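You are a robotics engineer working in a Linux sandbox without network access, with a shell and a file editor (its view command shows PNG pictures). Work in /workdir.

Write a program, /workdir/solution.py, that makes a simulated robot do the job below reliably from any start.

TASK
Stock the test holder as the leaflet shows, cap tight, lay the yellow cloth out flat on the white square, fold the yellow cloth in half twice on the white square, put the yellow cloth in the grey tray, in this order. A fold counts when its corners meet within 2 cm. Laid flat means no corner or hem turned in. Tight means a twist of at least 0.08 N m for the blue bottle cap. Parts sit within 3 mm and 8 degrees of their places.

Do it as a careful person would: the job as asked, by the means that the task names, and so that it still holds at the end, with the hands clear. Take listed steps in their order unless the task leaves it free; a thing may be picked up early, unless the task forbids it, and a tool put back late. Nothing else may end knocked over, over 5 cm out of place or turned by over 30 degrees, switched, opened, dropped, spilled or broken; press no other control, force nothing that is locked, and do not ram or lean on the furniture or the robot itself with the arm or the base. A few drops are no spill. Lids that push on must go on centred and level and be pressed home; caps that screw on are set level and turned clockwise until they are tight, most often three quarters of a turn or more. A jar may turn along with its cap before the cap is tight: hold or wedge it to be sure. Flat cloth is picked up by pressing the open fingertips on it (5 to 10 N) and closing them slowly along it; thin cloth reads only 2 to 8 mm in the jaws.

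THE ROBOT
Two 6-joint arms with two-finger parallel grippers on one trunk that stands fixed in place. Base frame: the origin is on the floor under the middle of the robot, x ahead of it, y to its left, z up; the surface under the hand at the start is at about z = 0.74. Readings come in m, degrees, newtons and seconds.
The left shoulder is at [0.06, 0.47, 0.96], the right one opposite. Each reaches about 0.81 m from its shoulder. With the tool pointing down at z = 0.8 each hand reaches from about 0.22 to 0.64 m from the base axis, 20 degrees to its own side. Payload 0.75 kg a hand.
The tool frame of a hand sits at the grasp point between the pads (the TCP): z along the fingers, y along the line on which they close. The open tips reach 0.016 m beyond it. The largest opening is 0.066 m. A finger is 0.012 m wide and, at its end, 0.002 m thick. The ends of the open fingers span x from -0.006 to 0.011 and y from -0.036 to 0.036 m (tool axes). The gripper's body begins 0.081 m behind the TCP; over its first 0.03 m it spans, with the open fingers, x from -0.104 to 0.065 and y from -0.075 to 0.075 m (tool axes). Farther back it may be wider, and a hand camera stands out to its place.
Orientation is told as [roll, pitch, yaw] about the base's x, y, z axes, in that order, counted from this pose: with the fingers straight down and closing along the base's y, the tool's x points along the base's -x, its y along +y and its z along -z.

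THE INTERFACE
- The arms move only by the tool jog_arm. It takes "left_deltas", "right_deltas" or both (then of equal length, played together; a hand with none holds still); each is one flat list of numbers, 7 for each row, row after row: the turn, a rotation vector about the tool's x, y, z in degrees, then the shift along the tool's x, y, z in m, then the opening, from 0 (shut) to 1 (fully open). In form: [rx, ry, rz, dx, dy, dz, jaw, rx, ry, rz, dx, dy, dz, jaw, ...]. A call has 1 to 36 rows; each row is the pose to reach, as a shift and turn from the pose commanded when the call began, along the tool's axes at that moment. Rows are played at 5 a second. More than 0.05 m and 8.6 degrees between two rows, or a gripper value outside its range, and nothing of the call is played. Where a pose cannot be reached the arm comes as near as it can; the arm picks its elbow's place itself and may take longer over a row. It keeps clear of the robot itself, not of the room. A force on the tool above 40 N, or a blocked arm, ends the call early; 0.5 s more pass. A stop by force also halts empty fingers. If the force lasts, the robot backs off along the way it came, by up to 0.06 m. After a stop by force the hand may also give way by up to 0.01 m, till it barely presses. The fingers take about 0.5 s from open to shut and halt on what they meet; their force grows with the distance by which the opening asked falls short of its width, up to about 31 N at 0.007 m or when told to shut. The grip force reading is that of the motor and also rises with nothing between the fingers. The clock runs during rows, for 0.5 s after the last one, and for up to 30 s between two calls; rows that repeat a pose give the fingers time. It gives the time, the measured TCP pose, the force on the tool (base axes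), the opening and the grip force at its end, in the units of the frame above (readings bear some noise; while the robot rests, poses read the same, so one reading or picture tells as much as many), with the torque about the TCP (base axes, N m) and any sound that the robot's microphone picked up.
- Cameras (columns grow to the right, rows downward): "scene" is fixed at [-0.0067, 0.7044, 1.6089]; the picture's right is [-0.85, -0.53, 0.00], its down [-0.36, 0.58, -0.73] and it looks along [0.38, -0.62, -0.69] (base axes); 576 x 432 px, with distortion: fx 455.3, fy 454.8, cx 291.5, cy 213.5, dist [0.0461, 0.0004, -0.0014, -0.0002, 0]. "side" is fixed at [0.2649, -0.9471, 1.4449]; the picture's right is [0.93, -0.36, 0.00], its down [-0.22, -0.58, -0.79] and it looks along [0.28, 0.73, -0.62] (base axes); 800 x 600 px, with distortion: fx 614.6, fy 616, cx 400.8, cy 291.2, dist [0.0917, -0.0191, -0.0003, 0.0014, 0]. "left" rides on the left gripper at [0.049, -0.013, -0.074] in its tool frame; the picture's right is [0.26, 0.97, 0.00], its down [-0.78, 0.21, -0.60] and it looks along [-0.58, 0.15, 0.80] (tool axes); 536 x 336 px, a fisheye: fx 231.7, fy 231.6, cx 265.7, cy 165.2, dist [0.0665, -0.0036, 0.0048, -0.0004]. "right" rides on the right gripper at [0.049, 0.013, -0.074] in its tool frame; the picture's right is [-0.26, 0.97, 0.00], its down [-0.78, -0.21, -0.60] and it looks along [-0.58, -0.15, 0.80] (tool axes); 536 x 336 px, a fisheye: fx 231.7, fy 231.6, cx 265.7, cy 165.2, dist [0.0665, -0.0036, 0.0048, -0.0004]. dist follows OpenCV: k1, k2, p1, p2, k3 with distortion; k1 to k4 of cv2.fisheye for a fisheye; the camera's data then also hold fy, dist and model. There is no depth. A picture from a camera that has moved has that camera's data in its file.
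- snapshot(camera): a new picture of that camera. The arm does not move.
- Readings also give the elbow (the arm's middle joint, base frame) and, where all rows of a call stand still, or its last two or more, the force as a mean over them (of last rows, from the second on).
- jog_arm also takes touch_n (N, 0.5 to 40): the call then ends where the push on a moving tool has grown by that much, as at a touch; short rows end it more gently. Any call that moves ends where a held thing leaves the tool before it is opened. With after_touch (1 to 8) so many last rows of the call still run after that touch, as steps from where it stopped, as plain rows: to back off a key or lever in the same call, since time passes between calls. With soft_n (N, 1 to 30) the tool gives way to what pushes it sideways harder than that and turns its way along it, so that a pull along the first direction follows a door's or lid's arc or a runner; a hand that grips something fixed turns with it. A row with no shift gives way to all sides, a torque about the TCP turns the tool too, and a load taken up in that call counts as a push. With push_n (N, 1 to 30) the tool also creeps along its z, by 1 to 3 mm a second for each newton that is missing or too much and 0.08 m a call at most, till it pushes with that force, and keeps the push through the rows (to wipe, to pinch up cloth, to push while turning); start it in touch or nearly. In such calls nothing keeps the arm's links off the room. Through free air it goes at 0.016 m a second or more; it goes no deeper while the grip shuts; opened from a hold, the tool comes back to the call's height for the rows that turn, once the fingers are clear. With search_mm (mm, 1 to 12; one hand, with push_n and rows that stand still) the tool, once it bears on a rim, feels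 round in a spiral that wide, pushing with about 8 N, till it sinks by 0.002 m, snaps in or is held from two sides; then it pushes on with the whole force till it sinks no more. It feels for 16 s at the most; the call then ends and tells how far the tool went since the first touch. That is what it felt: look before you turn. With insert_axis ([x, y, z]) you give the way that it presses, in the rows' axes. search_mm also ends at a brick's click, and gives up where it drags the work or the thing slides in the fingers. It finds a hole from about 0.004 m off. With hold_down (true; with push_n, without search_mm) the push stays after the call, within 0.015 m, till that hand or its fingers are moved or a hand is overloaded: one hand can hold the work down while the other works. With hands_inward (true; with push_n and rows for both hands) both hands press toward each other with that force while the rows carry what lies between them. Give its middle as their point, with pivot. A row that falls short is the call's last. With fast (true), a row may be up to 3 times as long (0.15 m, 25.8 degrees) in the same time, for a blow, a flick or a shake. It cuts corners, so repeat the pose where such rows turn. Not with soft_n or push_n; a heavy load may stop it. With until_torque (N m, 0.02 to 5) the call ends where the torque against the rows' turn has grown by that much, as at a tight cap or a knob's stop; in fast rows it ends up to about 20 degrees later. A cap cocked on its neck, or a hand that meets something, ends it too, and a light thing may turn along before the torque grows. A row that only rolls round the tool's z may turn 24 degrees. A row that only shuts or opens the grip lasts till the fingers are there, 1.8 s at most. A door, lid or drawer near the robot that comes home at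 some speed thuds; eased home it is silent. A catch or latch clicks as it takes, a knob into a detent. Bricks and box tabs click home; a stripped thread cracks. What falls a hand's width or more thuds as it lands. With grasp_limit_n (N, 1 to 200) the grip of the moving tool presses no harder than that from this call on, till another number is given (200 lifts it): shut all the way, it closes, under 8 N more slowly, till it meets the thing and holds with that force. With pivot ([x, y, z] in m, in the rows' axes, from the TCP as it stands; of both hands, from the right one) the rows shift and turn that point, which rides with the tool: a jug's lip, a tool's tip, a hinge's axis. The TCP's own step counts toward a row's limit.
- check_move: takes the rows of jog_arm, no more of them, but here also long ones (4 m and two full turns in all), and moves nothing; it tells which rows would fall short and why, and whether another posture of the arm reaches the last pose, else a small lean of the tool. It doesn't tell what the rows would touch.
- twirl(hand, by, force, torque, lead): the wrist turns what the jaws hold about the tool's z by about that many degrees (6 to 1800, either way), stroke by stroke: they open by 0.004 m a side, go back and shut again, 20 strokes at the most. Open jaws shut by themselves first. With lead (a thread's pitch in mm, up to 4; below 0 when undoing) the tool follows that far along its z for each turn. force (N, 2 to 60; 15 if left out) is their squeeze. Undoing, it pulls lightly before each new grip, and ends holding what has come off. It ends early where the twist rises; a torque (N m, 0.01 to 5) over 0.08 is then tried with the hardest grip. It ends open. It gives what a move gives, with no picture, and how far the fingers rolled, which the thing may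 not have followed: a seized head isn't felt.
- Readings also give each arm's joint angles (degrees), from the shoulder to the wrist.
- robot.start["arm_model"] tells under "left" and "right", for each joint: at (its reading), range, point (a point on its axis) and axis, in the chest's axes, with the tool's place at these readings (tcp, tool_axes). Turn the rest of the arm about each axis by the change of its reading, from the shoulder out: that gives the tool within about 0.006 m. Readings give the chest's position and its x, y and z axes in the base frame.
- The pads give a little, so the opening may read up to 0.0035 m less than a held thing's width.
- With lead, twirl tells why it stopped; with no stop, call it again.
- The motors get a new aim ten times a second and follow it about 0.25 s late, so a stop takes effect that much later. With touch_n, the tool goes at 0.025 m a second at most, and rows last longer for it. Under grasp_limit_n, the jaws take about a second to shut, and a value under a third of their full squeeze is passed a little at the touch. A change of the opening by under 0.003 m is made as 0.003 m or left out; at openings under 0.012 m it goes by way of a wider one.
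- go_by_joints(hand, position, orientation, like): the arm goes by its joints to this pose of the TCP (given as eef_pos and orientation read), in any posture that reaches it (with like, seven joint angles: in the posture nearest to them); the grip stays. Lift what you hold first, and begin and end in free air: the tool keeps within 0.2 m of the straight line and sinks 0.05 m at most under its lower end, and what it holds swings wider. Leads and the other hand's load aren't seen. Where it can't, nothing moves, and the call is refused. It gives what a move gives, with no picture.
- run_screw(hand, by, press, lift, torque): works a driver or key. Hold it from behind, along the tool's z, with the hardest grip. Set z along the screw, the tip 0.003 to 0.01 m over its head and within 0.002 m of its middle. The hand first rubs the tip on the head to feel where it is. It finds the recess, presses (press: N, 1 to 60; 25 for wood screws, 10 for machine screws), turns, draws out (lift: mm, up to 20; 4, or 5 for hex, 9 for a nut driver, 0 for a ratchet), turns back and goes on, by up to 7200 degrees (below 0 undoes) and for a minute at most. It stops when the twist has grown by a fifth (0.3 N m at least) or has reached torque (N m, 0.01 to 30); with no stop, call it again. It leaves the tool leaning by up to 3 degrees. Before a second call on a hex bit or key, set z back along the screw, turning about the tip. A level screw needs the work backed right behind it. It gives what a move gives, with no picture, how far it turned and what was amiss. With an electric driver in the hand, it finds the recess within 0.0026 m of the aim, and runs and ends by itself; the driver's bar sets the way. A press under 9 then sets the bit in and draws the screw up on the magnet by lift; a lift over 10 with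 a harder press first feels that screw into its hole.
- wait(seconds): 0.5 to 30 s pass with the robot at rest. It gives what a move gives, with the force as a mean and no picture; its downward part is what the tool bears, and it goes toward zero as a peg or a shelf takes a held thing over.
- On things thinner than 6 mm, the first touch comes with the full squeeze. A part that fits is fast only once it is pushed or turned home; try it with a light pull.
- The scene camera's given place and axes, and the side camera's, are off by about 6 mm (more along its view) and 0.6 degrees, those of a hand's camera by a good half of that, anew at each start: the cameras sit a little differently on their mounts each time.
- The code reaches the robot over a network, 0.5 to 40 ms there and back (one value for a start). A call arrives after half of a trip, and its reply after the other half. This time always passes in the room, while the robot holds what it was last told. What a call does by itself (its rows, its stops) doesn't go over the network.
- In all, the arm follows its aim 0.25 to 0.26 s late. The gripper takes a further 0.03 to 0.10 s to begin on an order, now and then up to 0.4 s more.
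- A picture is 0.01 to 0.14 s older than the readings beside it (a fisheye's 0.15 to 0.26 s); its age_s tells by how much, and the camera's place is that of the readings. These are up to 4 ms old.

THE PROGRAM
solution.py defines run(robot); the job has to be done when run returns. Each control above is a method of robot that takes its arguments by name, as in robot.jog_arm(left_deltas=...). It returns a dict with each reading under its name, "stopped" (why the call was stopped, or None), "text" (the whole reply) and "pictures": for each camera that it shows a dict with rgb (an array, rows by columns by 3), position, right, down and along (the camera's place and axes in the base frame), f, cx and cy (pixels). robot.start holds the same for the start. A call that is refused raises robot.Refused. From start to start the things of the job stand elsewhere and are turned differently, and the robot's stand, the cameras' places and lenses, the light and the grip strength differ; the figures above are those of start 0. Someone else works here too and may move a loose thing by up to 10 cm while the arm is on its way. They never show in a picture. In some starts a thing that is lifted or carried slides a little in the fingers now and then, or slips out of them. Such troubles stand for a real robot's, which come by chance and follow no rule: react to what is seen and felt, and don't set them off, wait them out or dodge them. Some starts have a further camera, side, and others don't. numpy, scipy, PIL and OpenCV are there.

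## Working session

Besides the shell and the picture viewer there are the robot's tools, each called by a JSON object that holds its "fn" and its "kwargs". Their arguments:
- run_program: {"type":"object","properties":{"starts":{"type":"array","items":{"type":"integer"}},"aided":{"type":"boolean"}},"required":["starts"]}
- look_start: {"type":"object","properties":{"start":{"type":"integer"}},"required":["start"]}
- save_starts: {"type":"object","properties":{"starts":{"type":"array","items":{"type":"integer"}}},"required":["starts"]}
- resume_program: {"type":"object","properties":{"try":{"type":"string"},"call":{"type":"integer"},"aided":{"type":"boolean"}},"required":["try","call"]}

Start 0 reads:
t: 0.0
left_eef_pos: [0.405, 0.5759, 0.9475]
left_orientation: [-0.4, 1.4, 0.1]
left_wrist_force: [-0.6, -0.6, 0.5]
left_torque: [0.03, -0.03, 0.0]
left_opening: 0.0659
left_gripper_force: 0.0
left_joint angles: [-17.1, 5.0, 0.0, 105.7, 0.0, 70.8, -16.9]
left_elbow: [0.142, 0.495, 1.2539]
right_eef_pos: [0.3846, -0.3949, 0.9944]
right_orientation: [-0.4, 0.9, 0.2]
right_wrist_force: [-0.1, 0.5, -0.5]
right_torque: [0.02, -0.03, -0.04]
right_opening: 0.0659
right_gripper_force: 0.1
right_joint angles: [13.1, -2.9, 0.0, 106.1, -0.2, 77.8, 12.9]
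right_elbow: [0.103, -0.46, 1.2629]
chest position: [-0.0001, 0.0001, 0.9599]
chest axes: [[1.0, 0.0, 0.0], [0.0, 1.0, 0.0], [0.0, 0.0, 1.0]]
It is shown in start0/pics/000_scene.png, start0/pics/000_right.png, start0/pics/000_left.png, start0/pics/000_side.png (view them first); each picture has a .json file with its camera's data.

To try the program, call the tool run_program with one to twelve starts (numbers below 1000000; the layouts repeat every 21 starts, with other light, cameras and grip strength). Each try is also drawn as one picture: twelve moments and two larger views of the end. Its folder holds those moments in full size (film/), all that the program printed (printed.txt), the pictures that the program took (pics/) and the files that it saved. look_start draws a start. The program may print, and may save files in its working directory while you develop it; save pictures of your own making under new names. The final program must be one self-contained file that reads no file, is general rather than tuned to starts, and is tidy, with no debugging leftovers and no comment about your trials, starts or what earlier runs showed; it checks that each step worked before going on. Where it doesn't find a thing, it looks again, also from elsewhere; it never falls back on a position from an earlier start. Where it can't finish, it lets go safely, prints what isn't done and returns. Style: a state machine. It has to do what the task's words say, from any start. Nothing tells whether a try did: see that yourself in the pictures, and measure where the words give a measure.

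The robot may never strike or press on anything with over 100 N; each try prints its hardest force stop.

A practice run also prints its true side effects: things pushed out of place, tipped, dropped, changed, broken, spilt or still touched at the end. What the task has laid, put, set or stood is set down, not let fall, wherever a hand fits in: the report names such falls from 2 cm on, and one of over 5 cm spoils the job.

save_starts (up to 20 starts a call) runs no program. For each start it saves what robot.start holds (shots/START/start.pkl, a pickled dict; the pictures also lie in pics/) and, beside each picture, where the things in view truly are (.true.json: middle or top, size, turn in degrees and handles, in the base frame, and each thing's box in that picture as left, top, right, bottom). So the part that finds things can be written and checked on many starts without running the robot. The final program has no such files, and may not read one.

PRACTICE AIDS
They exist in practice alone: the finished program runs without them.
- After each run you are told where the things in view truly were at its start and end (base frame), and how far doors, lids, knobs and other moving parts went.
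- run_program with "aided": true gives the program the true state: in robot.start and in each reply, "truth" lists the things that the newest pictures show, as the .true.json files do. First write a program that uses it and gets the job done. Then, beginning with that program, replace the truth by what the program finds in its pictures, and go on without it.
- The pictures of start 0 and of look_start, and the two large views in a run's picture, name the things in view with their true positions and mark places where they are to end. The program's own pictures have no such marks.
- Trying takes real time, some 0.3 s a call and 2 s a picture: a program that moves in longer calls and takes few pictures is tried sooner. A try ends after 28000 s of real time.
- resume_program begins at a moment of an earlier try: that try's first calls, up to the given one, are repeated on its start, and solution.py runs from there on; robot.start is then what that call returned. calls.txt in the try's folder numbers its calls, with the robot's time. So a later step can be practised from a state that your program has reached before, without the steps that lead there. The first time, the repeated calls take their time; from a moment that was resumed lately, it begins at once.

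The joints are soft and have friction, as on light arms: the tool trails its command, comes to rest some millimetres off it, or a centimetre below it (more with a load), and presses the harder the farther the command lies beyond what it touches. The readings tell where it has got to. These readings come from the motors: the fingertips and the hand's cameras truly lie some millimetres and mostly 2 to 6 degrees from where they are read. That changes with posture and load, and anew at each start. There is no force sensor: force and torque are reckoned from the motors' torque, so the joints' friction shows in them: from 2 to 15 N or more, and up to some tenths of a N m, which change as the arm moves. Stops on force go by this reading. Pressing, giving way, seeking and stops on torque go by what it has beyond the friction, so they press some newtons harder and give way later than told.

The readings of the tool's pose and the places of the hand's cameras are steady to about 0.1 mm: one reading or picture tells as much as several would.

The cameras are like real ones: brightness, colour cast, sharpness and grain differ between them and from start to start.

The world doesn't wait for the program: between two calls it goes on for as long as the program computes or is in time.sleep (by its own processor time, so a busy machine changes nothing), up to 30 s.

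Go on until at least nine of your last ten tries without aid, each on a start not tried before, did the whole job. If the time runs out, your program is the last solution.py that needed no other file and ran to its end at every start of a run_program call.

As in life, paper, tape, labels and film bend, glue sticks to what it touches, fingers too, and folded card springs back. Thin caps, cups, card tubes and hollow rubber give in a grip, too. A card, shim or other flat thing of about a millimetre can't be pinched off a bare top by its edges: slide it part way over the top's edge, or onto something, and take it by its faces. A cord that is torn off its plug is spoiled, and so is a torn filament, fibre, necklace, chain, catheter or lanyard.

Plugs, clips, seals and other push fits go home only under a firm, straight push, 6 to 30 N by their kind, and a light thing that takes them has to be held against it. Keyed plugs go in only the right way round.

```bash
cd /workdir; ls -laR . | head -50; cat start0/pics/*.json; nproc; free -g; python3 -c "import cv2, scipy, numpy, sys; print(cv2.__version__, scipy.__version__, numpy.__version__, sys.version)"; pip list 2>/dev/null
```

```text
.:
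total 16
drwxr-xr-x  4 agent agent 4096 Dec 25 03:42 .
drwxr-xr-x 22 root  root  4096 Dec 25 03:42 ..
drwxr-xr-x  2 agent agent 4096 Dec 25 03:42 pics
drwxr-xr-x  3 agent agent 4096 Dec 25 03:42 start0

./pics:
total 8
drwxr-xr-x 2 agent agent 4096 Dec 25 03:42 .
drwxr-xr-x 4 agent agent 4096 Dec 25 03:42 ..

./start0:
total 12
drwxr-xr-x 3 agent agent 4096 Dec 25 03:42 .
drwxr-xr-x 4 agent agent 4096 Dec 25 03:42 ..
drwxr-xr-x 2 agent agent 4096 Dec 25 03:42 pics

./start0/pics:
total 1552
drwxr-xr-x 2 agent agent   4096 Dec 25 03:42 .
drwxr-xr-x 3 agent agent   4096 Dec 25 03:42 ..
-rw-r--r-- 1 agent agent    275 Jan  1  1970 000_left.json
-rw-r--r-- 1 agent agent 260450 Jan  1  1970 000_left.png
-rw-r--r-- 1 agent agent    276 Jan  1  1970 000_right.json
-rw-r--r-- 1 agent agent 249663 Jan  1  1970 000_right.png
-rw-r--r-- 1 agent agent    278 Jan  1  1970 000_scene.json
-rw-r--r-- 1 agent agent 336585 Jan  1  1970 000_scene.png
-rw-r--r-- 1 agent agent    278 Jan  1  1970 000_side.json
-rw-r--r-- 1 agent agent 711740 Jan  1  1970 000_side.png
{"position": [0.3585, 0.5636, 1.022], "right": [-0.2589, 0.9659, -0.0007], "down": [0.7894, 0.2119, 0.5761], "along": [0.5566, 0.1486, -0.8174], "f": 231.7, "cx": 265.7, "cy": 165.2, "fy": 231.6, "dist": [0.0665, -0.0036, 0.0048, -0.0004], "model": "fisheye", "age_s": 0.228}{"position": [0.3366, -0.3814, 1.0685], "right": [0.2525, 0.9675, -0.0095], "down": [0.785, -0.199, 0.5866], "along": [0.5657, -0.1555, -0.8099], "f": 231.7, "cx": 265.7, "cy": 165.2, "fy": 231.6, "dist": [0.0665, -0.0036, 0.0048, -0.0004], "model": "fisheye", "age_s": 0.238}{"position": [-0.0067, 0.7044, 1.6089], "right": [-0.8505, -0.526, 0.0], "down": [-0.3611, 0.5838, -0.7272], "along": [0.3825, -0.6184, -0.6864], "f": 455.3, "cx": 291.5, "cy": 213.5, "fy":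 454.8, "dist": [0.0461, 0.0004, -0.0014, -0.0002, 0], "model": "radial", "age_s": 0.106}{"position": [0.2649, -0.9471, 1.4449], "right": [0.9336, -0.3584, 0.0], "down": [-0.2212, -0.5761, -0.7869], "along": [0.2821, 0.7346, -0.6171], "f": 614.6, "cx": 400.8, "cy": 291.2, "fy": 616.0, "dist": [0.0917, -0.0191, -0.0003, 0.0014, 0], "model": "radial", "age_s": 0.082}2
               total        used        free      shared  buff/cache   available
Mem:               3           0           3           0           0           3
Swap:              0           0           0
4.12.0 1.16.1 2.3.5 3.13.15 (main, Aug  5 2026, 12:25:43) [GCC 15.3.0]
```

View /workdir/start0/pics/000_scene.png

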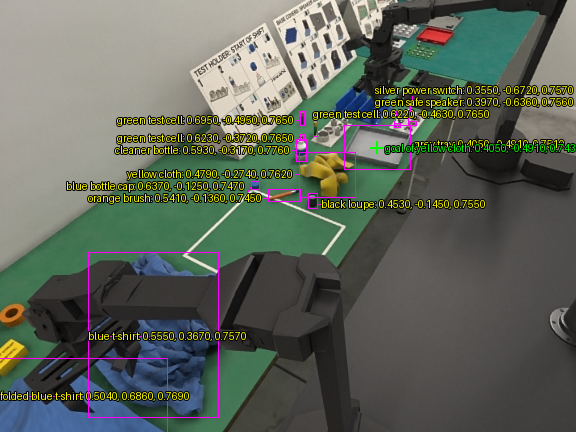

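View /workdir/start0/pics/000_side.png

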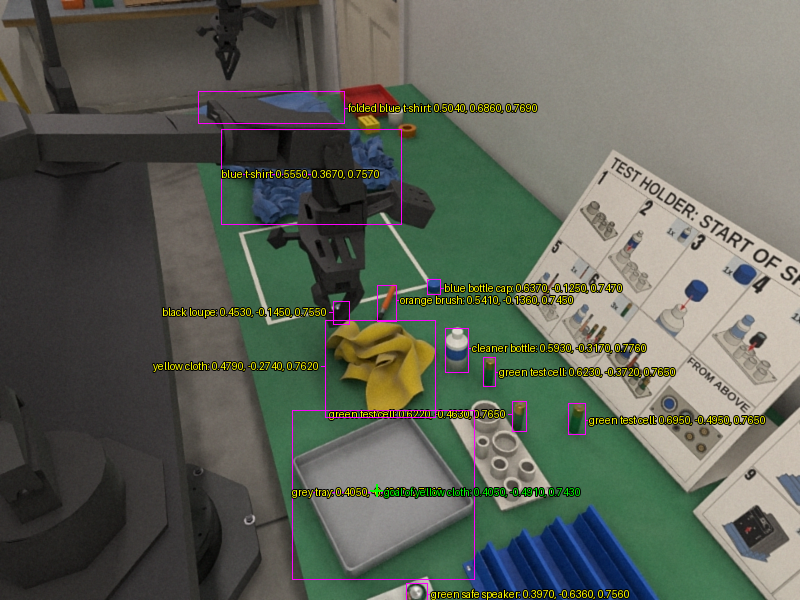

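View /workdir/start0/pics/000_left.png

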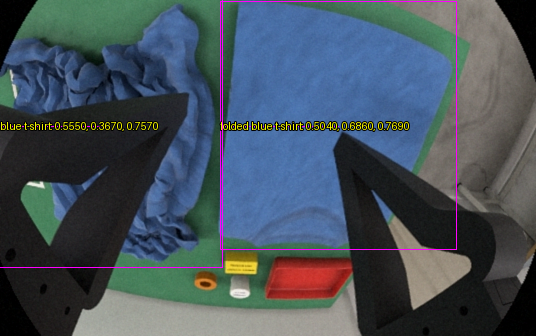

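View /workdir/start0/pics/000_right.png

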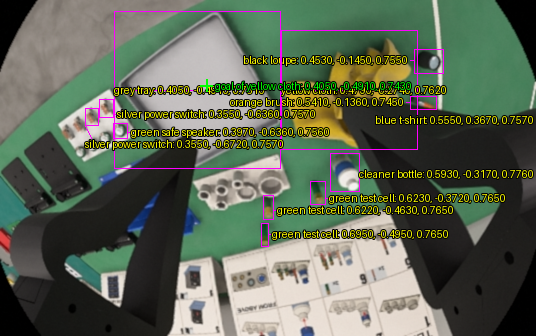

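{"fn": "save_starts", "kwargs": {"starts": [0,1,2,3,4,5,6,7,8,9,10,11,12,13,14,15,16,17,18,19]}}

```text
shots/0: start.pkl, pics/000_scene.true.json, pics/000_right.true.json, pics/000_left.true.json, pics/000_side.true.json
shots/1: start.pkl, pics/000_scene.true.json, pics/000_right.true.json, pics/000_left.true.json, pics/000_side.true.json
shots/2: start.pkl, pics/000_scene.true.json, pics/000_right.true.json, pics/000_left.true.json, pics/000_side.true.json
shots/3: start.pkl, pics/000_scene.true.json, pics/000_right.true.json, pics/000_left.true.json, pics/000_side.true.json
shots/4: start.pkl, pics/000_scene.true.json, pics/000_right.true.json, pics/000_left.true.json, pics/000_side.true.json
shots/5: start.pkl, pics/000_scene.true.json, pics/000_right.true.json, pics/000_left.true.json, pics/000_side.true.json
shots/6: start.pkl, pics/000_scene.true.json, pics/000_right.true.json, pics/000_left.true.json, pics/000_side.true.json
shots/7: start.pkl, pics/000_scene.true.json, pics/000_right.true.json, pics/000_left.true.json, pics/000_side.true.json
shots/8: start.pkl, pics/000_scene.true.json, pics/000_right.true.json, pics/000_left.true.json, pics/000_side.true.json
shots/9: start.pkl, pics/000_scene.true.json, pics/000_right.true.json, pics/000_left.true.json, pics/000_side.true.json
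shots/10: start.pkl, pics/000_scene.true.json, pics/000_right.true.json, pics/000_left.true.json, pics/000_side.true.json
shots/11: start.pkl, pics/000_scene.true.json, pics/000_right.true.json, pics/000_left.true.json, pics/000_side.true.json
shots/12: start.pkl, pics/000_scene.true.json, pics/000_right.true.json, pics/000_left.true.json, pics/000_side.true.json
shots/13: start.pkl, pics/000_scene.true.json, pics/000_right.true.json, pics/000_left.true.json, pics/000_side.true.json
shots/14: start.pkl, pics/000_scene.true.json, pics/000_right.true.json, pics/000_left.true.json, pics/000_side.true.json
shots/15: start.pkl, pics/000_scene.true.json, pics/000_right.true.json, pics/000_left.true.json, pics/000_side.true.json
shots/16: start.pkl, pics/000_scene.true.json, pics/000_right.true.json, pics/000_left.true.json, pics/000_side.true.json
shots/17: start.pkl, pics/000_scene.true.json, pics/000_right.true.json, pics/000_left.true.json, pics/000_side.true.json
shots/18: start.pkl, pics/000_scene.true.json, pics/000_right.true.json, pics/000_left.true.json, pics/000_side.true.json
shots/19: start.pkl, pics/000_scene.true.json, pics/000_right.true.json, pics/000_left.true.json, pics/000_side.true.json
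```

{"fn": "save_starts", "kwargs": {"starts": [20,21,22,23,24,25,26,27,28,29,30,31,32,33,34,35,36,37,38,39]}}

```text
shots/20: start.pkl, pics/000_scene.true.json, pics/000_right.true.json, pics/000_left.true.json, pics/000_side.true.json
shots/21: start.pkl, pics/000_scene.true.json, pics/000_right.true.json, pics/000_left.true.json, pics/000_side.true.json
shots/22: start.pkl, pics/000_scene.true.json, pics/000_right.true.json, pics/000_left.true.json, pics/000_side.true.json
shots/23: start.pkl, pics/000_scene.true.json, pics/000_right.true.json, pics/000_left.true.json, pics/000_side.true.json
shots/24: start.pkl, pics/000_scene.true.json, pics/000_right.true.json, pics/000_left.true.json, pics/000_side.true.json
shots/25: start.pkl, pics/000_scene.true.json, pics/000_right.true.json, pics/000_left.true.json, pics/000_side.true.json
shots/26: start.pkl, pics/000_scene.true.json, pics/000_right.true.json, pics/000_left.true.json, pics/000_side.true.json
shots/27: start.pkl, pics/000_scene.true.json, pics/000_right.true.json, pics/000_left.true.json, pics/000_side.true.json
shots/28: start.pkl, pics/000_scene.true.json, pics/000_right.true.json, pics/000_left.true.json, pics/000_side.true.json
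shots/29: start.pkl, pics/000_scene.true.json, pics/000_right.true.json, pics/000_left.true.json, pics/000_side.true.json
shots/30: start.pkl, pics/000_scene.true.json, pics/000_right.true.json, pics/000_left.true.json, pics/000_side.true.json
shots/31: start.pkl, pics/000_scene.true.json, pics/000_right.true.json, pics/000_left.true.json, pics/000_side.true.json
shots/32: start.pkl, pics/000_scene.true.json, pics/000_right.true.json, pics/000_left.true.json, pics/000_side.true.json
shots/33: start.pkl, pics/000_scene.true.json, pics/000_right.true.json, pics/000_left.true.json, pics/000_side.true.json
shots/34: start.pkl, pics/000_scene.true.json, pics/000_right.true.json, pics/000_left.true.json, pics/000_side.true.json
shots/35: start.pkl, pics/000_scene.true.json, pics/000_right.true.json, pics/000_left.true.json, pics/000_side.true.json
shots/36: start.pkl, pics/000_scene.true.json, pics/000_right.true.json, pics/000_left.true.json, pics/000_side.true.json
shots/37: start.pkl, pics/000_scene.true.json, pics/000_right.true.json, pics/000_left.true.json, pics/000_side.true.json
shots/38: start.pkl, pics/000_scene.true.json, pics/000_right.true.json, pics/000_left.true.json, pics/000_side.true.json
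shots/39: start.pkl, pics/000_scene.true.json, pics/000_right.true.json, pics/000_left.true.json, pics/000_side.true.json
```

```bash
cd /workdir; ls shots/0 shots/0/pics; cat shots/0/pics/000_side.true.json; echo; python3 -c "
import pickle
s=pickle.load(open('shots/0/start.pkl','rb'))
for k,v in s.items():
    if k=='pictures':
        for c,p in v.items(): print(c,{a:(b if a!='rgb' else b.shape) for a,b in p.items()})
    else: print(k,':',v)
"
```

```text
shots/0:
pics
start.pkl

shots/0/pics:
000_left.json
000_left.png
000_left.true.json
000_right.json
000_right.png
000_right.true.json
000_scene.json
000_scene.png
000_scene.true.json
000_side.json
000_side.png
000_side.true.json
{"time_s": 0.0, "things": [{"name": "cleaner bottle", "centre": [0.593, -0.317, 0.776], "size": [0.034, 0.034, 0.072], "yaw": -40.0, "tilt": 0, "foot_top_z": [0.74, 0.812], "box": [445, 328, 468, 372]}, {"name": "black loupe", "centre": [0.453, -0.145, 0.755], "size": [0.028, 0.028, 0.03], "yaw": -119.0, "tilt": 0, "foot_top_z": [0.74, 0.77], "box": [333, 301, 349, 324]}, {"name": "orange brush", "centre": [0.541, -0.136, 0.745], "size": [0.01, 0.01, 0.096], "yaw": 144.0, "tilt": 90, "foot_top_z": [0.739, 0.751], "box": [377, 285, 396, 321]}, {"name": "green test cell", "centre": [0.695, -0.495, 0.765], "size": [0.014, 0.014, 0.05], "yaw": -111.0, "tilt": 0, "foot_top_z": [0.74, 0.79], "box": [568, 403, 585, 434]}, {"name": "green test cell", "centre": [0.622, -0.463, 0.765], "size": [0.014, 0.014, 0.05], "yaw": 171.0, "tilt": 0, "foot_top_z": [0.74, 0.79], "box": [512, 401, 526, 431]}, {"name": "green test cell", "centre": [0.623, -0.372, 0.765], "size": [0.014, 0.014, 0.05], "yaw": 175.0, "tilt": 0, "foot_top_z": [0.74, 0.79], "box": [483, 357, 495, 386]}, {"name": "blue bottle cap", "centre":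 [0.637, -0.125, 0.747], "size": [0.025, 0.025, 0.015], "yaw": -19.0, "tilt": 0, "foot_top_z": [0.74, 0.755], "box": [427, 279, 440, 294]}, {"name": "yellow cloth", "centre": [0.479, -0.274, 0.762], "corners": [[0.407, -0.209, 0.743], [0.429, -0.374, 0.742], [0.511, -0.369, 0.761], [0.553, -0.246, 0.744]], "top_z": 0.798, "own_corners": [[0.45, -0.193, 0.741], [0.409, -0.285, 0.741], [0.429, -0.374, 0.742], [0.56, -0.272, 0.741]], "lies_open": 0.3, "box": [325, 320, 435, 417]}, {"name": "white square", "top": [0.485, 0.04, 0.74], "size": [0.31, 0.31], "yaw": -90.0}, {"name": "grey tray", "top": [0.405, -0.491, 0.743], "size": [0.167, 0.167], "yaw": -81.0}, {"name": "folded blue t-shirt", "centre": [0.504, 0.686, 0.769], "size": [0.286, 0.372, 0.02], "yaw": -89.0, "tilt": 0, "foot_top_z": [0.76, 0.779], "box": [198, 91, 344, 123]}, {"name": "grey tray", "centre": [0.405, -0.491, 0.751], "size": [0.175, 0.175, 0.022], "yaw": -81.0, "tilt": 0, "foot_top_z": [0.74, 0.762], "box": [292, 410, 474, 579]}, {"name": "blue t-shirt", "centre": [0.555, 0.367, 0.757], "corners": [[0.338, 0.483, 0.749], [0.388, 0.192, 0.751], [0.717, 0.26, 0.761], [0.699, 0.513, 0.753]], "top_z": 0.799, "own_corners": [[0.4, 0.189, 0.767], [0.652, 0.311, 0.796], [0.694, 0.36, 0.799], [0.354, 0.491, 0.744]], "lies_open": 0.3, "neck": [0.637, 0.487, 0.757], "box": [221, 129, 401, 224]}, {"name": "silver power switch", "centre": [0.355, -0.636, 0.757], "size": [0.007, 0.027, 0.015], "yaw": -90.0, "tilt": 0, "foot_top_z": [0.75, 0.764]}, {"name": "green safe speaker", "centre": [0.397, -0.636, 0.756], "size": [0.023, 0.023, 0.006], "yaw": -90.0, "tilt": 0, "foot_top_z": [0.753, 0.759], "box": [406, 583, 427, 603]}, {"name": "silver power switch", "centre": [0.355, -0.672, 0.757], "size": [0.007, 0.027, 0.015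], "yaw": -90.0, "tilt": 0, "foot_top_z": [0.75, 0.764]}]}
stopped : None
text : t: 0.0
left_eef_pos: [0.405, 0.5759, 0.9475]
left_orientation: [-0.4, 1.4, 0.1]
left_wrist_force: [-0.6, -0.6, 0.5]
left_torque: [0.03, -0.03, 0.0]
left_opening: 0.0659
left_gripper_force: 0.0
left_joint angles: [-17.1, 5.0, 0.0, 105.7, 0.0, 70.8, -16.9]
left_elbow: [0.142, 0.495, 1.2539]
right_eef_pos: [0.3846, -0.3949, 0.9944]
right_orientation: [-0.4, 0.9, 0.2]
right_wrist_force: [-0.1, 0.5, -0.5]
right_torque: [0.02, -0.03, -0.04]
right_opening: 0.0659
right_gripper_force: 0.1
right_joint angles: [13.1, -2.9, 0.0, 106.1, -0.2, 77.8, 12.9]
right_elbow: [0.103, -0.46, 1.2629]
chest position: [-0.0001, 0.0001, 0.9599]
chest axes: [[1.0, 0.0, 0.0], [0.0, 1.0, 0.0], [0.0, 0.0, 1.0]]
t : 0.0
left_eef_pos : [0.405, 0.5759, 0.9475]
left_orientation : [-0.4, 1.4, 0.1]
left_wrist_force : [-0.6, -0.6, 0.5]
left_torque : [0.03, -0.03, 0.0]
left_opening : 0.0659
left_gripper_force : 0.0
left_joint angles : [-17.1, 5.0, 0.0, 105.7, 0.0, 70.8, -16.9]
left_elbow : [0.142, 0.495, 1.2539]
right_eef_pos : [0.3846, -0.3949, 0.9944]
right_orientation : [-0.4, 0.9, 0.2]
right_wrist_force : [-0.1, 0.5, -0.5]
right_torque : [0.02, -0.03, -0.04]
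right_opening : 0.0659
right_gripper_force : 0.1
right_joint angles : [13.1, -2.9, 0.0, 106.1, -0.2, 77.8, 12.9]
right_elbow : [0.103, -0.46, 1.2629]
chest position : [-0.0001, 0.0001, 0.9599]
chest axes : [[1.0, 0.0, 0.0], [0.0, 1.0, 0.0], [0.0, 0.0, 1.0]]
scene {'position': array([-0.0067,  0.7044,  1.6089]), 'right': array([-0.8505, -0.526 ,  0.    ]), 'down': array([-0.3611,  0.5838, -0.7272]), 'along': array([ 0.3825, -0.6184, -0.6864]), 'f': 455.3, 'cx': 291.5, 'cy': 213.5, 'fy': 454.8, 'dist': array([ 0.0461,  0.0004, -0.0014, -0.0002,  0.    ]), 'model': 'radial', 'age_s': 0.106, 'rgb': (432, 576, 3)}
right {'position': array([ 0.3366, -0.3814,  1.0685]), 'right': array([ 0.2525,  0.9675, -0.0095]), 'down': array([ 0.785 , -0.199 ,  0.5866]), 'along': array([ 0.5657, -0.1555, -0.8099]), 'f': 231.7, 'cx': 265.7, 'cy': 165.2, 'fy': 231.6, 'dist': array([ 0.0665, -0.0036,  0.0048, -0.0004]), 'model': 'fisheye', 'age_s': 0.238, 'rgb': (336, 536, 3)}
left {'position': array([0.3585, 0.5636, 1.022 ]), 'right': array([-2.589e-01,  9.659e-01, -7.000e-04]), 'down': array([0.7894, 0.2119, 0.5761]), 'along': array([ 0.5566,  0.1486, -0.8174]), 'f': 231.7, 'cx': 265.7, 'cy': 165.2, 'fy': 231.6, 'dist': array([ 0.0665, -0.0036,  0.0048, -0.0004]), 'model': 'fisheye', 'age_s': 0.228, 'rgb': (336, 536, 3)}
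side {'position': array([ 0.2649, -0.9471,  1.4449]), 'right': array([ 0.9336, -0.3584,  0.    ]), 'down': array([-0.2212, -0.5761, -0.7869]), 'along': array([ 0.2821,  0.7346, -0.6171]), 'f': 614.6, 'cx': 400.8, 'cy': 291.2, 'fy': 616.0, 'dist': array([ 0.0917, -0.0191, -0.0003,  0.0014,  0.    ]), 'model': 'radial', 'age_s': 0.082, 'rgb': (600, 800, 3)}
arm_model : {'left': {'at': [-17.06, 5.04, 0.0, 105.74, -0.02, 70.75, -16.94], 'range': [[-175.0, 175.0], [-104.0, 70.0], [0.0, 0.0], [2.0, 178.0], [-175.0, 175.0], [-105.0, 126.0], [-175.0, 175.0]], 'point': [[0.06, 0.47, -0.0481], [0.06, 0.47, 0.0], [0.06, 0.47, 0.0], [0.1419, 0.4951, 0.2936], [0.3207, 0.55, 0.2227], [0.41, 0.5774, 0.1872], [0.4074, 0.5766, 0.0825]], 'axis': [[0.0, 0.0, -1.0], [-0.2933, 0.956, 0.0], [0.0, 0.0, 0.0], [-0.2933, 0.956, 0.0], [-0.8938, -0.2743, 0.3548], [-0.2932, 0.956, 0.0003], [0.0256, 0.0075, 0.9996]], 'slides': [False, False, False, False, False, False, False], 'tcp': [0.405, 0.5759, -0.0125], 'tool_axes': [[-0.9997, -0.0026, 0.0249], [-0.0028, 1.0, -0.0075], [-0.0248, -0.0075, -0.9997]]}, 'right': {'at': [13.12, -2.9, 0.0, 106.08, -0.15, 77.78, 12.91], 'range': [[-175.0, 175.0], [-104.0, 70.0], [0.0, 0.0], [2.0, 178.0], [-175.0, 175.0], [-105.0, 126.0], [-175.0, 175.0]], 'point': [[0.06, -0.47, -0.048], [0.06, -0.47, 0.0], [0.06, -0.47, 0.0], [0.1031, -0.4599, 0.3026], [0.2928, -0.4157, 0.2571], [0.3876, -0.3936, 0.2343], [0.386, -0.3943, 0.1295]], 'axis': [[0.0, 0.0, 1.0], [-0.227, 0.9739, 0.0], [0.0, 0.0, 0.0], [-0.227, 0.9739, 0.0], [0.9483, 0.221, -0.2279], [-0.2276, 0.9738, -0.0026], [-0.0156, -0.0063, -0.9999]], 'slides': [False, False, False, False, False, False, False], 'tcp': [0.3846, -0.3949, 0.0345], 'tool_axes': [[-0.9999, -0.0034, 0.0149], [-0.0035, 1.0, -0.0063], [-0.0148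, -0.0063, -0.9999]]}}
```

```bash
cd /workdir; mkdir -p tools view; cat > tools/mont.py <<'E'
import sys, cv2, numpy as np
def mont(files, cols, out, scale=1.0, labels=None):
    ims=[cv2.imread(f) if isinstance(f,str) else f for f in files]
    ims=[cv2.resize(i,None,fx=scale,fy=scale,interpolation=cv2.INTER_AREA if scale<1 else cv2.INTER_CUBIC) for i in ims]
    h=max(i.shape[0] for i in ims); w=max(i.shape[1] for i in ims)
    rows=(len(ims)+cols-1)//cols
    M=np.zeros((rows*h,cols*w,3),np.uint8)
    for k,i in enumerate(ims):
        r,c=divmod(k,cols); M[r*h:r*h+i.shape[0],c*w:c*w+i.shape[1]]=i
        lab=labels[k] if labels else (files[k].split('/')[-1][:-4] if isinstance(files[k],str) else str(k))
        cv2.putText(M,lab,(c*w+3,r*h+14),cv2.FONT_HERSHEY_SIMPLEX,0.45,(0,0,255),1)
    cv2.imwrite(out,M)
if __name__=='__main__':
    mont(sys.argv[4:],int(sys.argv[2]),sys.argv[1],float(sys.argv[3]))
E
python3 - <<'E'
import sys; sys.path.insert(0,'tools')
from mont import mont
mont([f'shots/{i}/pics/000_side.png' for i in range(0,6)],3,'view/a.png',0.8,[str(i) for i in range(6)])
mont([f'shots/{i}/pics/000_scene.png' for i in range(0,12)],3,'view/b.png',1.0,[str(i) for i in range(12)])
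import json,pickle
for i in range(40):
    T={}
    for c in ['scene','side','left','right']:
        for t in json.load(open(f'shots/{i}/pics/000_{c}.true.json'))['things']:
            p=t.get('centre',t.get('top'))
            T[(t['name'],tuple(p))]=t
    s=pickle.load(open(f'shots/{i}/start.pkl','rb'))
    print(i, 'L',s['left_eef_pos'],'R',s['right_eef_pos'], s['chest position'], list(s['pictures']), s['pictures']['scene']['position'], s['pictures']['side']['position'])
    if i<21:
      print('    ','; '.join(f"{n.split()[-1]} {p[0]:.2f},{p[1]:.2f}"+(f" t{t.get('tilt')}" if t.get('tilt') else '') for (n,p),t in sorted(T.items()) if 'switch' not in n and 'speaker' not in n))
E
```

```text
0 L [0.405, 0.5759, 0.9475] R [0.3846, -0.3949, 0.9944] [-0.0001, 0.0001, 0.9599] ['scene', 'right', 'left', 'side'] [-0.0067  0.7044  1.6089] [ 0.2649 -0.9471  1.4449]
     loupe 0.45,-0.14; cap 0.64,-0.12; t-shirt 0.56,0.37; bottle 0.59,-0.32; t-shirt 0.50,0.69; cell 0.62,-0.46; cell 0.62,-0.37; cell 0.69,-0.49; tray 0.41,-0.49; tray 0.41,-0.49; brush 0.54,-0.14 t90; square 0.48,0.04; cloth 0.48,-0.27
1 L [0.361, 0.2115, 1.0606] R [0.3344, -0.7065, 1.0136] [0.0, -0.0002, 0.96] ['scene', 'right', 'left', 'side'] [ 0.1731 -0.8764  1.6513] [0.7    0.7651 1.4667]
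     cover 0.35,-0.77; cover 0.35,-0.61; cover 0.54,-0.77; loupe 0.50,-0.08; cap 0.58,-0.01; bottle 0.59,-0.10; cell 0.56,0.12; cell 0.59,-0.28; cell 0.65,-0.17; tray 0.36,-0.22; brush 0.66,0.14 t90; square 0.43,0.29; cloth 0.41,0.03
2 L [0.3515, -0.0064, 0.9565] R [0.3617, -0.2906, 1.0388] [-0.0001, -0.0001, 0.9601] ['scene', 'right', 'left', 'side'] [ 0.3749 -0.8047  1.5463] [0.0217 0.4361 1.9489]
     loupe 0.72,-0.29; cap 0.50,-0.08; bottle 0.61,-0.32; cell 0.64,-0.22; cell 0.67,-0.45; cell 0.71,-0.38; tray 0.41,-0.45; tray 0.41,-0.45; brush 0.65,-0.11 t90; square 0.48,0.09; cloth 0.43,-0.21
3 L [0.3509, 0.0237, 0.9571] R [0.3931, -0.3833, 1.0781] [-0.0001, -0.0001, 0.9598] ['scene', 'right', 'left', 'side'] [ 0.237  -0.8669  1.4218] [ 0.0822 -1.4686  1.8418]
     loupe 0.51,-0.11; cap 0.58,-0.19; bottle 0.45,-0.08; cell 0.50,-0.25; cell 0.58,-0.28; cell 0.67,-0.41; tray 0.38,-0.41; tray 0.38,-0.41; brush 0.59,-0.10 t90; square 0.43,0.09; cloth 0.34,-0.18
4 L [0.3379, 0.1033, 1.0091] R [0.4146, -0.3325, 1.076] [-0.0001, -0.0001, 0.9599] ['scene', 'right', 'left', 'side'] [ 0.1844 -0.7357  1.4462] [0.6969 0.8994 1.6951]
     loupe 0.66,0.07; cap 0.53,0.00; bottle 0.57,-0.22; cell 0.55,-0.15; cell 0.59,-0.41; cell 0.64,-0.15; tray 0.35,-0.32; tray 0.35,-0.32; brush 0.59,-0.08 t90; square 0.43,0.19; cloth 0.36,-0.08
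5 L [0.3521, 0.0167, 0.9571] R [0.3468, -0.3168, 1.0888] [-0.0001, -0.0, 0.9599] ['scene', 'right', 'left', 'side'] [ 0.1327 -1.0707  1.7349] [0.6155 0.5203 1.508 ]
     loupe 0.62,-0.50; cap 0.66,-0.20; bottle 0.64,-0.38; cell 0.51,-0.21; cell 0.54,-0.36; cell 0.66,-0.32; tray 0.35,-0.46; tray 0.35,-0.46; brush 0.56,-0.13 t90; square 0.43,0.09; cloth 0.39,-0.14
6 L [0.351, 0.0278, 0.9846] R [0.3583, -0.3561, 1.0635] [-0.0, -0.0001, 0.9599] ['scene', 'right', 'left', 'side'] [ 0.0626 -1.455   1.8685] [ 0.2232 -0.8627  1.4375]
     loupe 0.60,-0.25; cap 0.47,-0.14; bottle 0.62,0.06; cell 0.53,-0.17; cell 0.66,-0.17; cell 0.67,-0.49; tray 0.37,-0.44; tray 0.37,-0.44; brush 0.61,-0.13 t90; board 0.33,-0.64; square 0.43,0.09; cloth 0.39,-0.14
7 L [0.3618, 0.2092, 1.016] R [0.3321, -0.7077, 0.9859] [-0.0001, -0.0001, 0.9599] ['scene', 'right', 'left', 'side'] [0.6326 1.1009 1.5938] [ 0.2632 -1.055   1.4271]
     cover 0.35,-0.77; cover 0.35,-0.61; cover 0.54,-0.77; loupe 0.65,-0.16; cap 0.71,0.20; bottle 0.54,0.04; cell 0.49,-0.15; cell 0.56,-0.14; cell 0.62,-0.23; tray 0.37,-0.24; brush 0.61,0.12 t90; square 0.43,0.29; cloth 0.37,0.03
8 L [0.2799, 0.0734, 1.0595] R [0.4174, -0.2849, 1.0233] [0.0001, -0.0002, 0.96] ['scene', 'right', 'left', 'side'] [ 0.252  -0.6853  1.5309] [-0.0026  0.6164  1.9103]
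     loupe 0.63,-0.38; cap 0.62,-0.22; bottle 0.56,-0.16; cell 0.51,-0.20; cell 0.59,-0.10; cell 0.63,-0.27; tray 0.37,-0.34; tray 0.37,-0.34; brush 0.61,0.06 t90; square 0.43,0.19; cloth 0.37,-0.04
9 L [0.3983, 0.5943, 0.9459] R [0.3353, -0.4051, 1.0128] [-0.0001, -0.0001, 0.96] ['scene', 'right', 'left', 'side'] [0.04   0.5351 1.7523] [ 0.0875 -0.4964  1.7522]
     loupe 0.62,0.00; cap 0.67,-0.45; t-shirt 0.51,0.42; bottle 0.56,-0.22; t-shirt 0.45,0.74; t-shirt 0.46,0.74; cell 0.54,-0.13; cell 0.58,-0.32; cell 0.67,-0.17; tray 0.36,-0.43; tray 0.36,-0.43; brush 0.64,-0.09 t90; square 0.43,0.09; cloth 0.41,-0.22
10 L [0.352, 0.0235, 1.0055] R [0.3677, -0.2963, 1.0867] [0.0, -0.0, 0.9598] ['scene', 'right', 'left', 'side'] [ 0.0767 -1.006   1.6426] [-0.1666 -1.698   2.1641]
     loupe 0.55,-0.19; cap 0.50,-0.04; bottle 0.61,-0.25; cell 0.48,-0.27; cell 0.48,0.02; cell 0.54,0.01; tray 0.36,-0.34; tray 0.36,-0.34; brush 0.63,-0.10 t90; board 0.33,-0.54; square 0.43,0.19; cloth 0.36,-0.09
11 L [0.3382, 0.1033, 1.0434] R [0.3423, -0.2402, 1.0858] [-0.0002, -0.0001, 0.96] ['scene', 'right', 'left', 'side'] [-0.023  -0.9696  1.666 ] [0.1568 0.664  1.4592]
     loupe 0.56,-0.09; cap 0.61,-0.08; bottle 0.54,-0.03; cell 0.48,-0.05; cell 0.56,-0.21; cell 0.65,-0.26; tray 0.36,-0.34; tray 0.36,-0.34; brush 0.64,0.08 t90; square 0.43,0.19; cloth 0.42,-0.13
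12 L [0.3559, 0.2196, 1.071] R [0.3277, -0.1297, 1.024] [0.0, -0.0001, 0.9601] ['scene', 'right', 'left', 'side'] [ 0.528  -0.7433  1.9009] [-0.0789 -0.5971  1.9008]
     loupe 0.57,-0.07; cap 0.55,0.05; bottle 0.42,0.11; cell 0.53,-0.06; cell 0.57,0.01; cell 0.66,-0.09; tray 0.34,-0.22; tray 0.34,-0.22; brush 0.62,0.09 t90; board 0.33,-0.44; square 0.43,0.29; cloth 0.33,-0.00
13 L [0.402, 0.585, 0.9512] R [0.3273, -0.306, 1.0634] [0.0001, -0.0, 0.9599] ['scene', 'right', 'left', 'side'] [0.0599 0.5766 1.7529] [-0.251   1.0787  2.2332]
     loupe 0.62,0.02; cap 0.44,-0.14; t-shirt 0.51,0.42; bottle 0.64,-0.40; t-shirt 0.45,0.74; t-shirt 0.46,0.74; cell 0.50,-0.15; cell 0.51,-0.32; cell 0.55,-0.30; tray 0.36,-0.46; tray 0.36,-0.46; brush 0.62,-0.13 t90; square 0.43,0.09; box 0.70,0.65; cloth 0.33,-0.18
14 L [0.3786, 0.176, 0.9806] R [0.3256, -0.1372, 1.0347] [-0.0001, -0.0, 0.9601] ['scene', 'right', 'left', 'side'] [0.582  0.6783 1.5501] [ 0.1565 -0.8002  1.796 ]
     loupe 0.57,-0.02; cap 0.42,0.12; bottle 0.62,-0.13; cell 0.57,-0.08; cell 0.58,0.06; cell 0.62,-0.25; tray 0.37,-0.24; tray 0.37,-0.24; brush 0.63,0.13 t90; board 0.33,-0.44; square 0.43,0.29; cloth 0.37,-0.02
15 L [0.3938, 0.1357, 0.9587] R [0.3243, -0.718, 1.0135] [0.0, -0.0001, 0.96] ['scene', 'right', 'left', 'side'] [ 0.0568 -0.8918  1.5928] [ 0.699  -0.9236  1.593 ]
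     cover 0.35,-0.77; cover 0.35,-0.61; cover 0.54,-0.77; loupe 0.65,-0.17; cap 0.57,0.01; bottle 0.62,-0.29; cell 0.49,0.05; cell 0.59,-0.07; cell 0.65,-0.06; tray 0.37,-0.24; brush 0.66,0.16 t90; square 0.43,0.29; cloth 0.35,-0.02
16 L [0.3845, 0.6293, 0.9952] R [0.3376, -0.342, 1.0843] [-0.0, 0.0001, 0.96] ['scene', 'right', 'left', 'side'] [0.0133 0.543  1.7487] [-0.1213 -0.9858  1.6201]
     loupe 0.57,-0.04; cap 0.61,-0.21; t-shirt 0.51,0.47; bottle 0.60,0.04; t-shirt 0.45,0.79; t-shirt 0.46,0.79; cell 0.60,-0.25; cell 0.64,-0.34; cell 0.67,-0.27; tray 0.37,-0.38; tray 0.37,-0.38; brush 0.53,-0.18 t90; square 0.43,0.14; cloth 0.42,-0.12
17 L [0.352, 0.0009, 0.9559] R [0.367, -0.4563, 1.0559] [0.0, -0.0002, 0.9598] ['scene', 'right', 'left', 'side'] [-0.0103 -1.0838  1.6416] [0.6853 0.4884 1.5002]
     loupe 0.52,-0.30; cap 0.62,-0.39; bottle 0.57,-0.11; cell 0.57,-0.29; cell 0.66,-0.19; cell 0.66,-0.40; tray 0.34,-0.46; tray 0.34,-0.46; brush 0.58,-0.20 t90; square 0.43,0.09; cloth 0.33,-0.18
18 L [0.3514, -0.0094, 0.9557] R [0.3061, -0.3294, 1.0415] [-0.0, 0.0002, 0.96] ['scene', 'right', 'left', 'side'] [-0.0048 -0.7362  1.4592] [-0.3414 -1.232   1.9102]
     loupe 0.60,-0.34; cap 0.55,-0.28; bottle 0.42,-0.11; cell 0.58,-0.16; cell 0.59,-0.19; cell 0.66,-0.25; tray 0.35,-0.41; tray 0.35,-0.41; brush 0.67,-0.17 t90; board 0.33,-0.64; square 0.43,0.09; cloth 0.36,-0.22
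19 L [0.342, 0.0899, 1.0163] R [0.3464, -0.234, 0.9994] [0.0002, 0.0, 0.96] ['scene', 'right', 'left', 'side'] [0.7778 0.4507 1.6037] [ 0.2362 -0.709   1.5095]
     loupe 0.59,-0.15; cap 0.63,-0.26; bottle 0.56,-0.22; cell 0.51,-0.02; cell 0.53,-0.09; cell 0.58,-0.10; tray 0.38,-0.34; tray 0.38,-0.34; brush 0.56,-0.01 t90; board 0.33,-0.54; square 0.43,0.19; cloth 0.37,-0.10
20 L [0.2882, 0.0176, 1.0403] R [0.3746, -0.4267, 1.0137] [0.0001, 0.0001, 0.9599] ['scene', 'right', 'left', 'side'] [0.6762 0.5003 1.5384] [0.0488 0.7472 1.7725]
     loupe 0.64,-0.42; cap 0.57,-0.26; bottle 0.65,-0.26; cell 0.52,-0.29; cell 0.54,-0.14; cell 0.54,-0.20; tray 0.35,-0.42; tray 0.35,-0.42; brush 0.65,-0.12 t90; board 0.33,-0.64; square 0.43,0.09; cloth 0.34,-0.18
21 L [0.3519, 0.0155, 0.9562] R [0.3232, -0.3588, 0.9841] [-0.0001, 0.0001, 0.9599] ['scene', 'right', 'left', 'side'] [ 0.381  -0.9247  1.5087] [0.8124 0.4527 1.5088]
22 L [0.3163, 0.1601, 1.0498] R [0.335, -0.7068, 1.0387] [0.0, -0.0, 0.9602] ['scene', 'right', 'left', 'side'] [0.5905 0.7208 1.5719] [ 0.1375 -0.0374  1.9576]
23 L [0.3523, -0.018, 0.9601] R [0.3851, -0.3191, 1.0841] [-0.0001, 0.0002, 0.96] ['scene', 'right', 'left', 'side'] [ 0.2712 -0.8362  1.4867] [-0.4249 -1.277   1.7562]
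24 L [0.3514, 0.0203, 0.957] R [0.3255, -0.3354, 1.0855] [-0.0, -0.0, 0.9601] ['scene', 'right', 'left', 'side'] [ 0.3553 -0.8763  1.4375] [-0.3715 -1.6457  2.2369]
25 L [0.3444, 0.0777, 1.0177] R [0.3675, -0.311, 0.9895] [0.0, 0.0001, 0.96] ['scene', 'right', 'left', 'side'] [0.7116 0.7606 1.8319] [ 0.0306 -1.0009  2.2069]
26 L [0.3515, 0.0274, 0.9573] R [0.3144, -0.3215, 1.0112] [-0.0001, -0.0, 0.9603] ['scene', 'right', 'left', 'side'] [-0.0198 -1.1768  1.5121] [-0.3012  0.5743  2.2357]
27 L [0.3948, 0.6035, 0.946] R [0.3461, -0.4049, 1.0901] [0.0001, 0.0, 0.9601] ['scene', 'right', 'left', 'side'] [-0.0763  0.9154  1.8997] [0.5916 0.6542 1.758 ]
28 L [0.3099, 0.1716, 1.0682] R [0.3181, -0.1548, 1.0515] [0.0001, -0.0, 0.9599] ['scene', 'right', 'left', 'side'] [ 0.3416 -0.597   1.5336] [0.7512 0.6431 1.5261]
29 L [0.3507, 0.0296, 0.957] R [0.3394, -0.2439, 1.0146] [0.0, -0.0, 0.9599] ['scene', 'right', 'left', 'side'] [ 0.8151 -0.5029  1.5764] [0.2058 0.5364 1.5907]
30 L [0.3984, 0.5942, 0.9464] R [0.3895, -0.404, 1.0728] [0.0001, 0.0001, 0.96] ['scene', 'right', 'left', 'side'] [-0.0354  0.4501  1.7622] [0.8235 0.4778 1.7625]
31 L [0.3508, 0.0319, 0.9565] R [0.3422, -0.3145, 0.9942] [-0.0002, 0.0, 0.96] ['scene', 'right', 'left', 'side'] [0.7662 0.4007 1.6266] [-0.2231 -0.8429  2.2151]
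32 L [0.279, 0.0784, 1.0777] R [0.3135, -0.1633, 1.077] [0.0002, -0.0, 0.9601] ['scene', 'right', 'left', 'side'] [ 0.0597 -1.0167  1.6494] [-0.0314  0.904   1.6493]
33 L [0.3163, 0.1585, 1.0308] R [0.3193, -0.1516, 1.0561] [0.0, 0.0, 0.9601] ['scene', 'right', 'left', 'side'] [ 0.7349 -0.5617  1.5178] [ 0.0315 -1.1605  2.0051]
34 L [0.3522, 0.013, 0.9565] R [0.4218, -0.4193, 1.0623] [0.0002, -0.0001, 0.9599] ['scene', 'right', 'left', 'side'] [-0.0402 -1.1218  1.6128] [0.7293 0.5638 1.4219]
35 L [0.2648, 0.1186, 1.0776] R [0.3165, -0.1574, 1.0581] [0.0002, -0.0001, 0.96] ['scene', 'right', 'left', 'side'] [ 0.3184 -0.6067  1.5225] [0.489  0.7242 1.5224]
36 L [0.3287, 0.1301, 1.0043] R [0.3164, -0.1572, 1.0649] [0.0, 0.0, 0.9597] ['scene', 'right', 'left', 'side'] [ 0.2598 -0.5631  1.5599] [0.7951 0.5699 1.569 ]
37 L [0.3524, 0.0058, 0.979] R [0.3968, -0.3244, 0.9847] [-0.0, 0.0, 0.9597] ['scene', 'right', 'left', 'side'] [0.2407 0.5123 1.5852] [ 0.8025 -0.5697  1.5852]
38 L [0.3504, 0.0296, 0.9571] R [0.3995, -0.3864, 1.0008] [-0.0001, 0.0002, 0.9601] ['scene', 'right', 'left', 'side'] [ 0.3293 -0.7231  1.6106] [0.8205 0.1745 1.6551]
39 L [0.3517, 0.0056, 0.9562] R [0.382, -0.4648, 1.0533] [0.0001, -0.0001, 0.9602] ['scene', 'right', 'left', 'side'] [ 0.1841 -1.1544  1.6181] [-0.3768 -1.2665  1.8422]
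```

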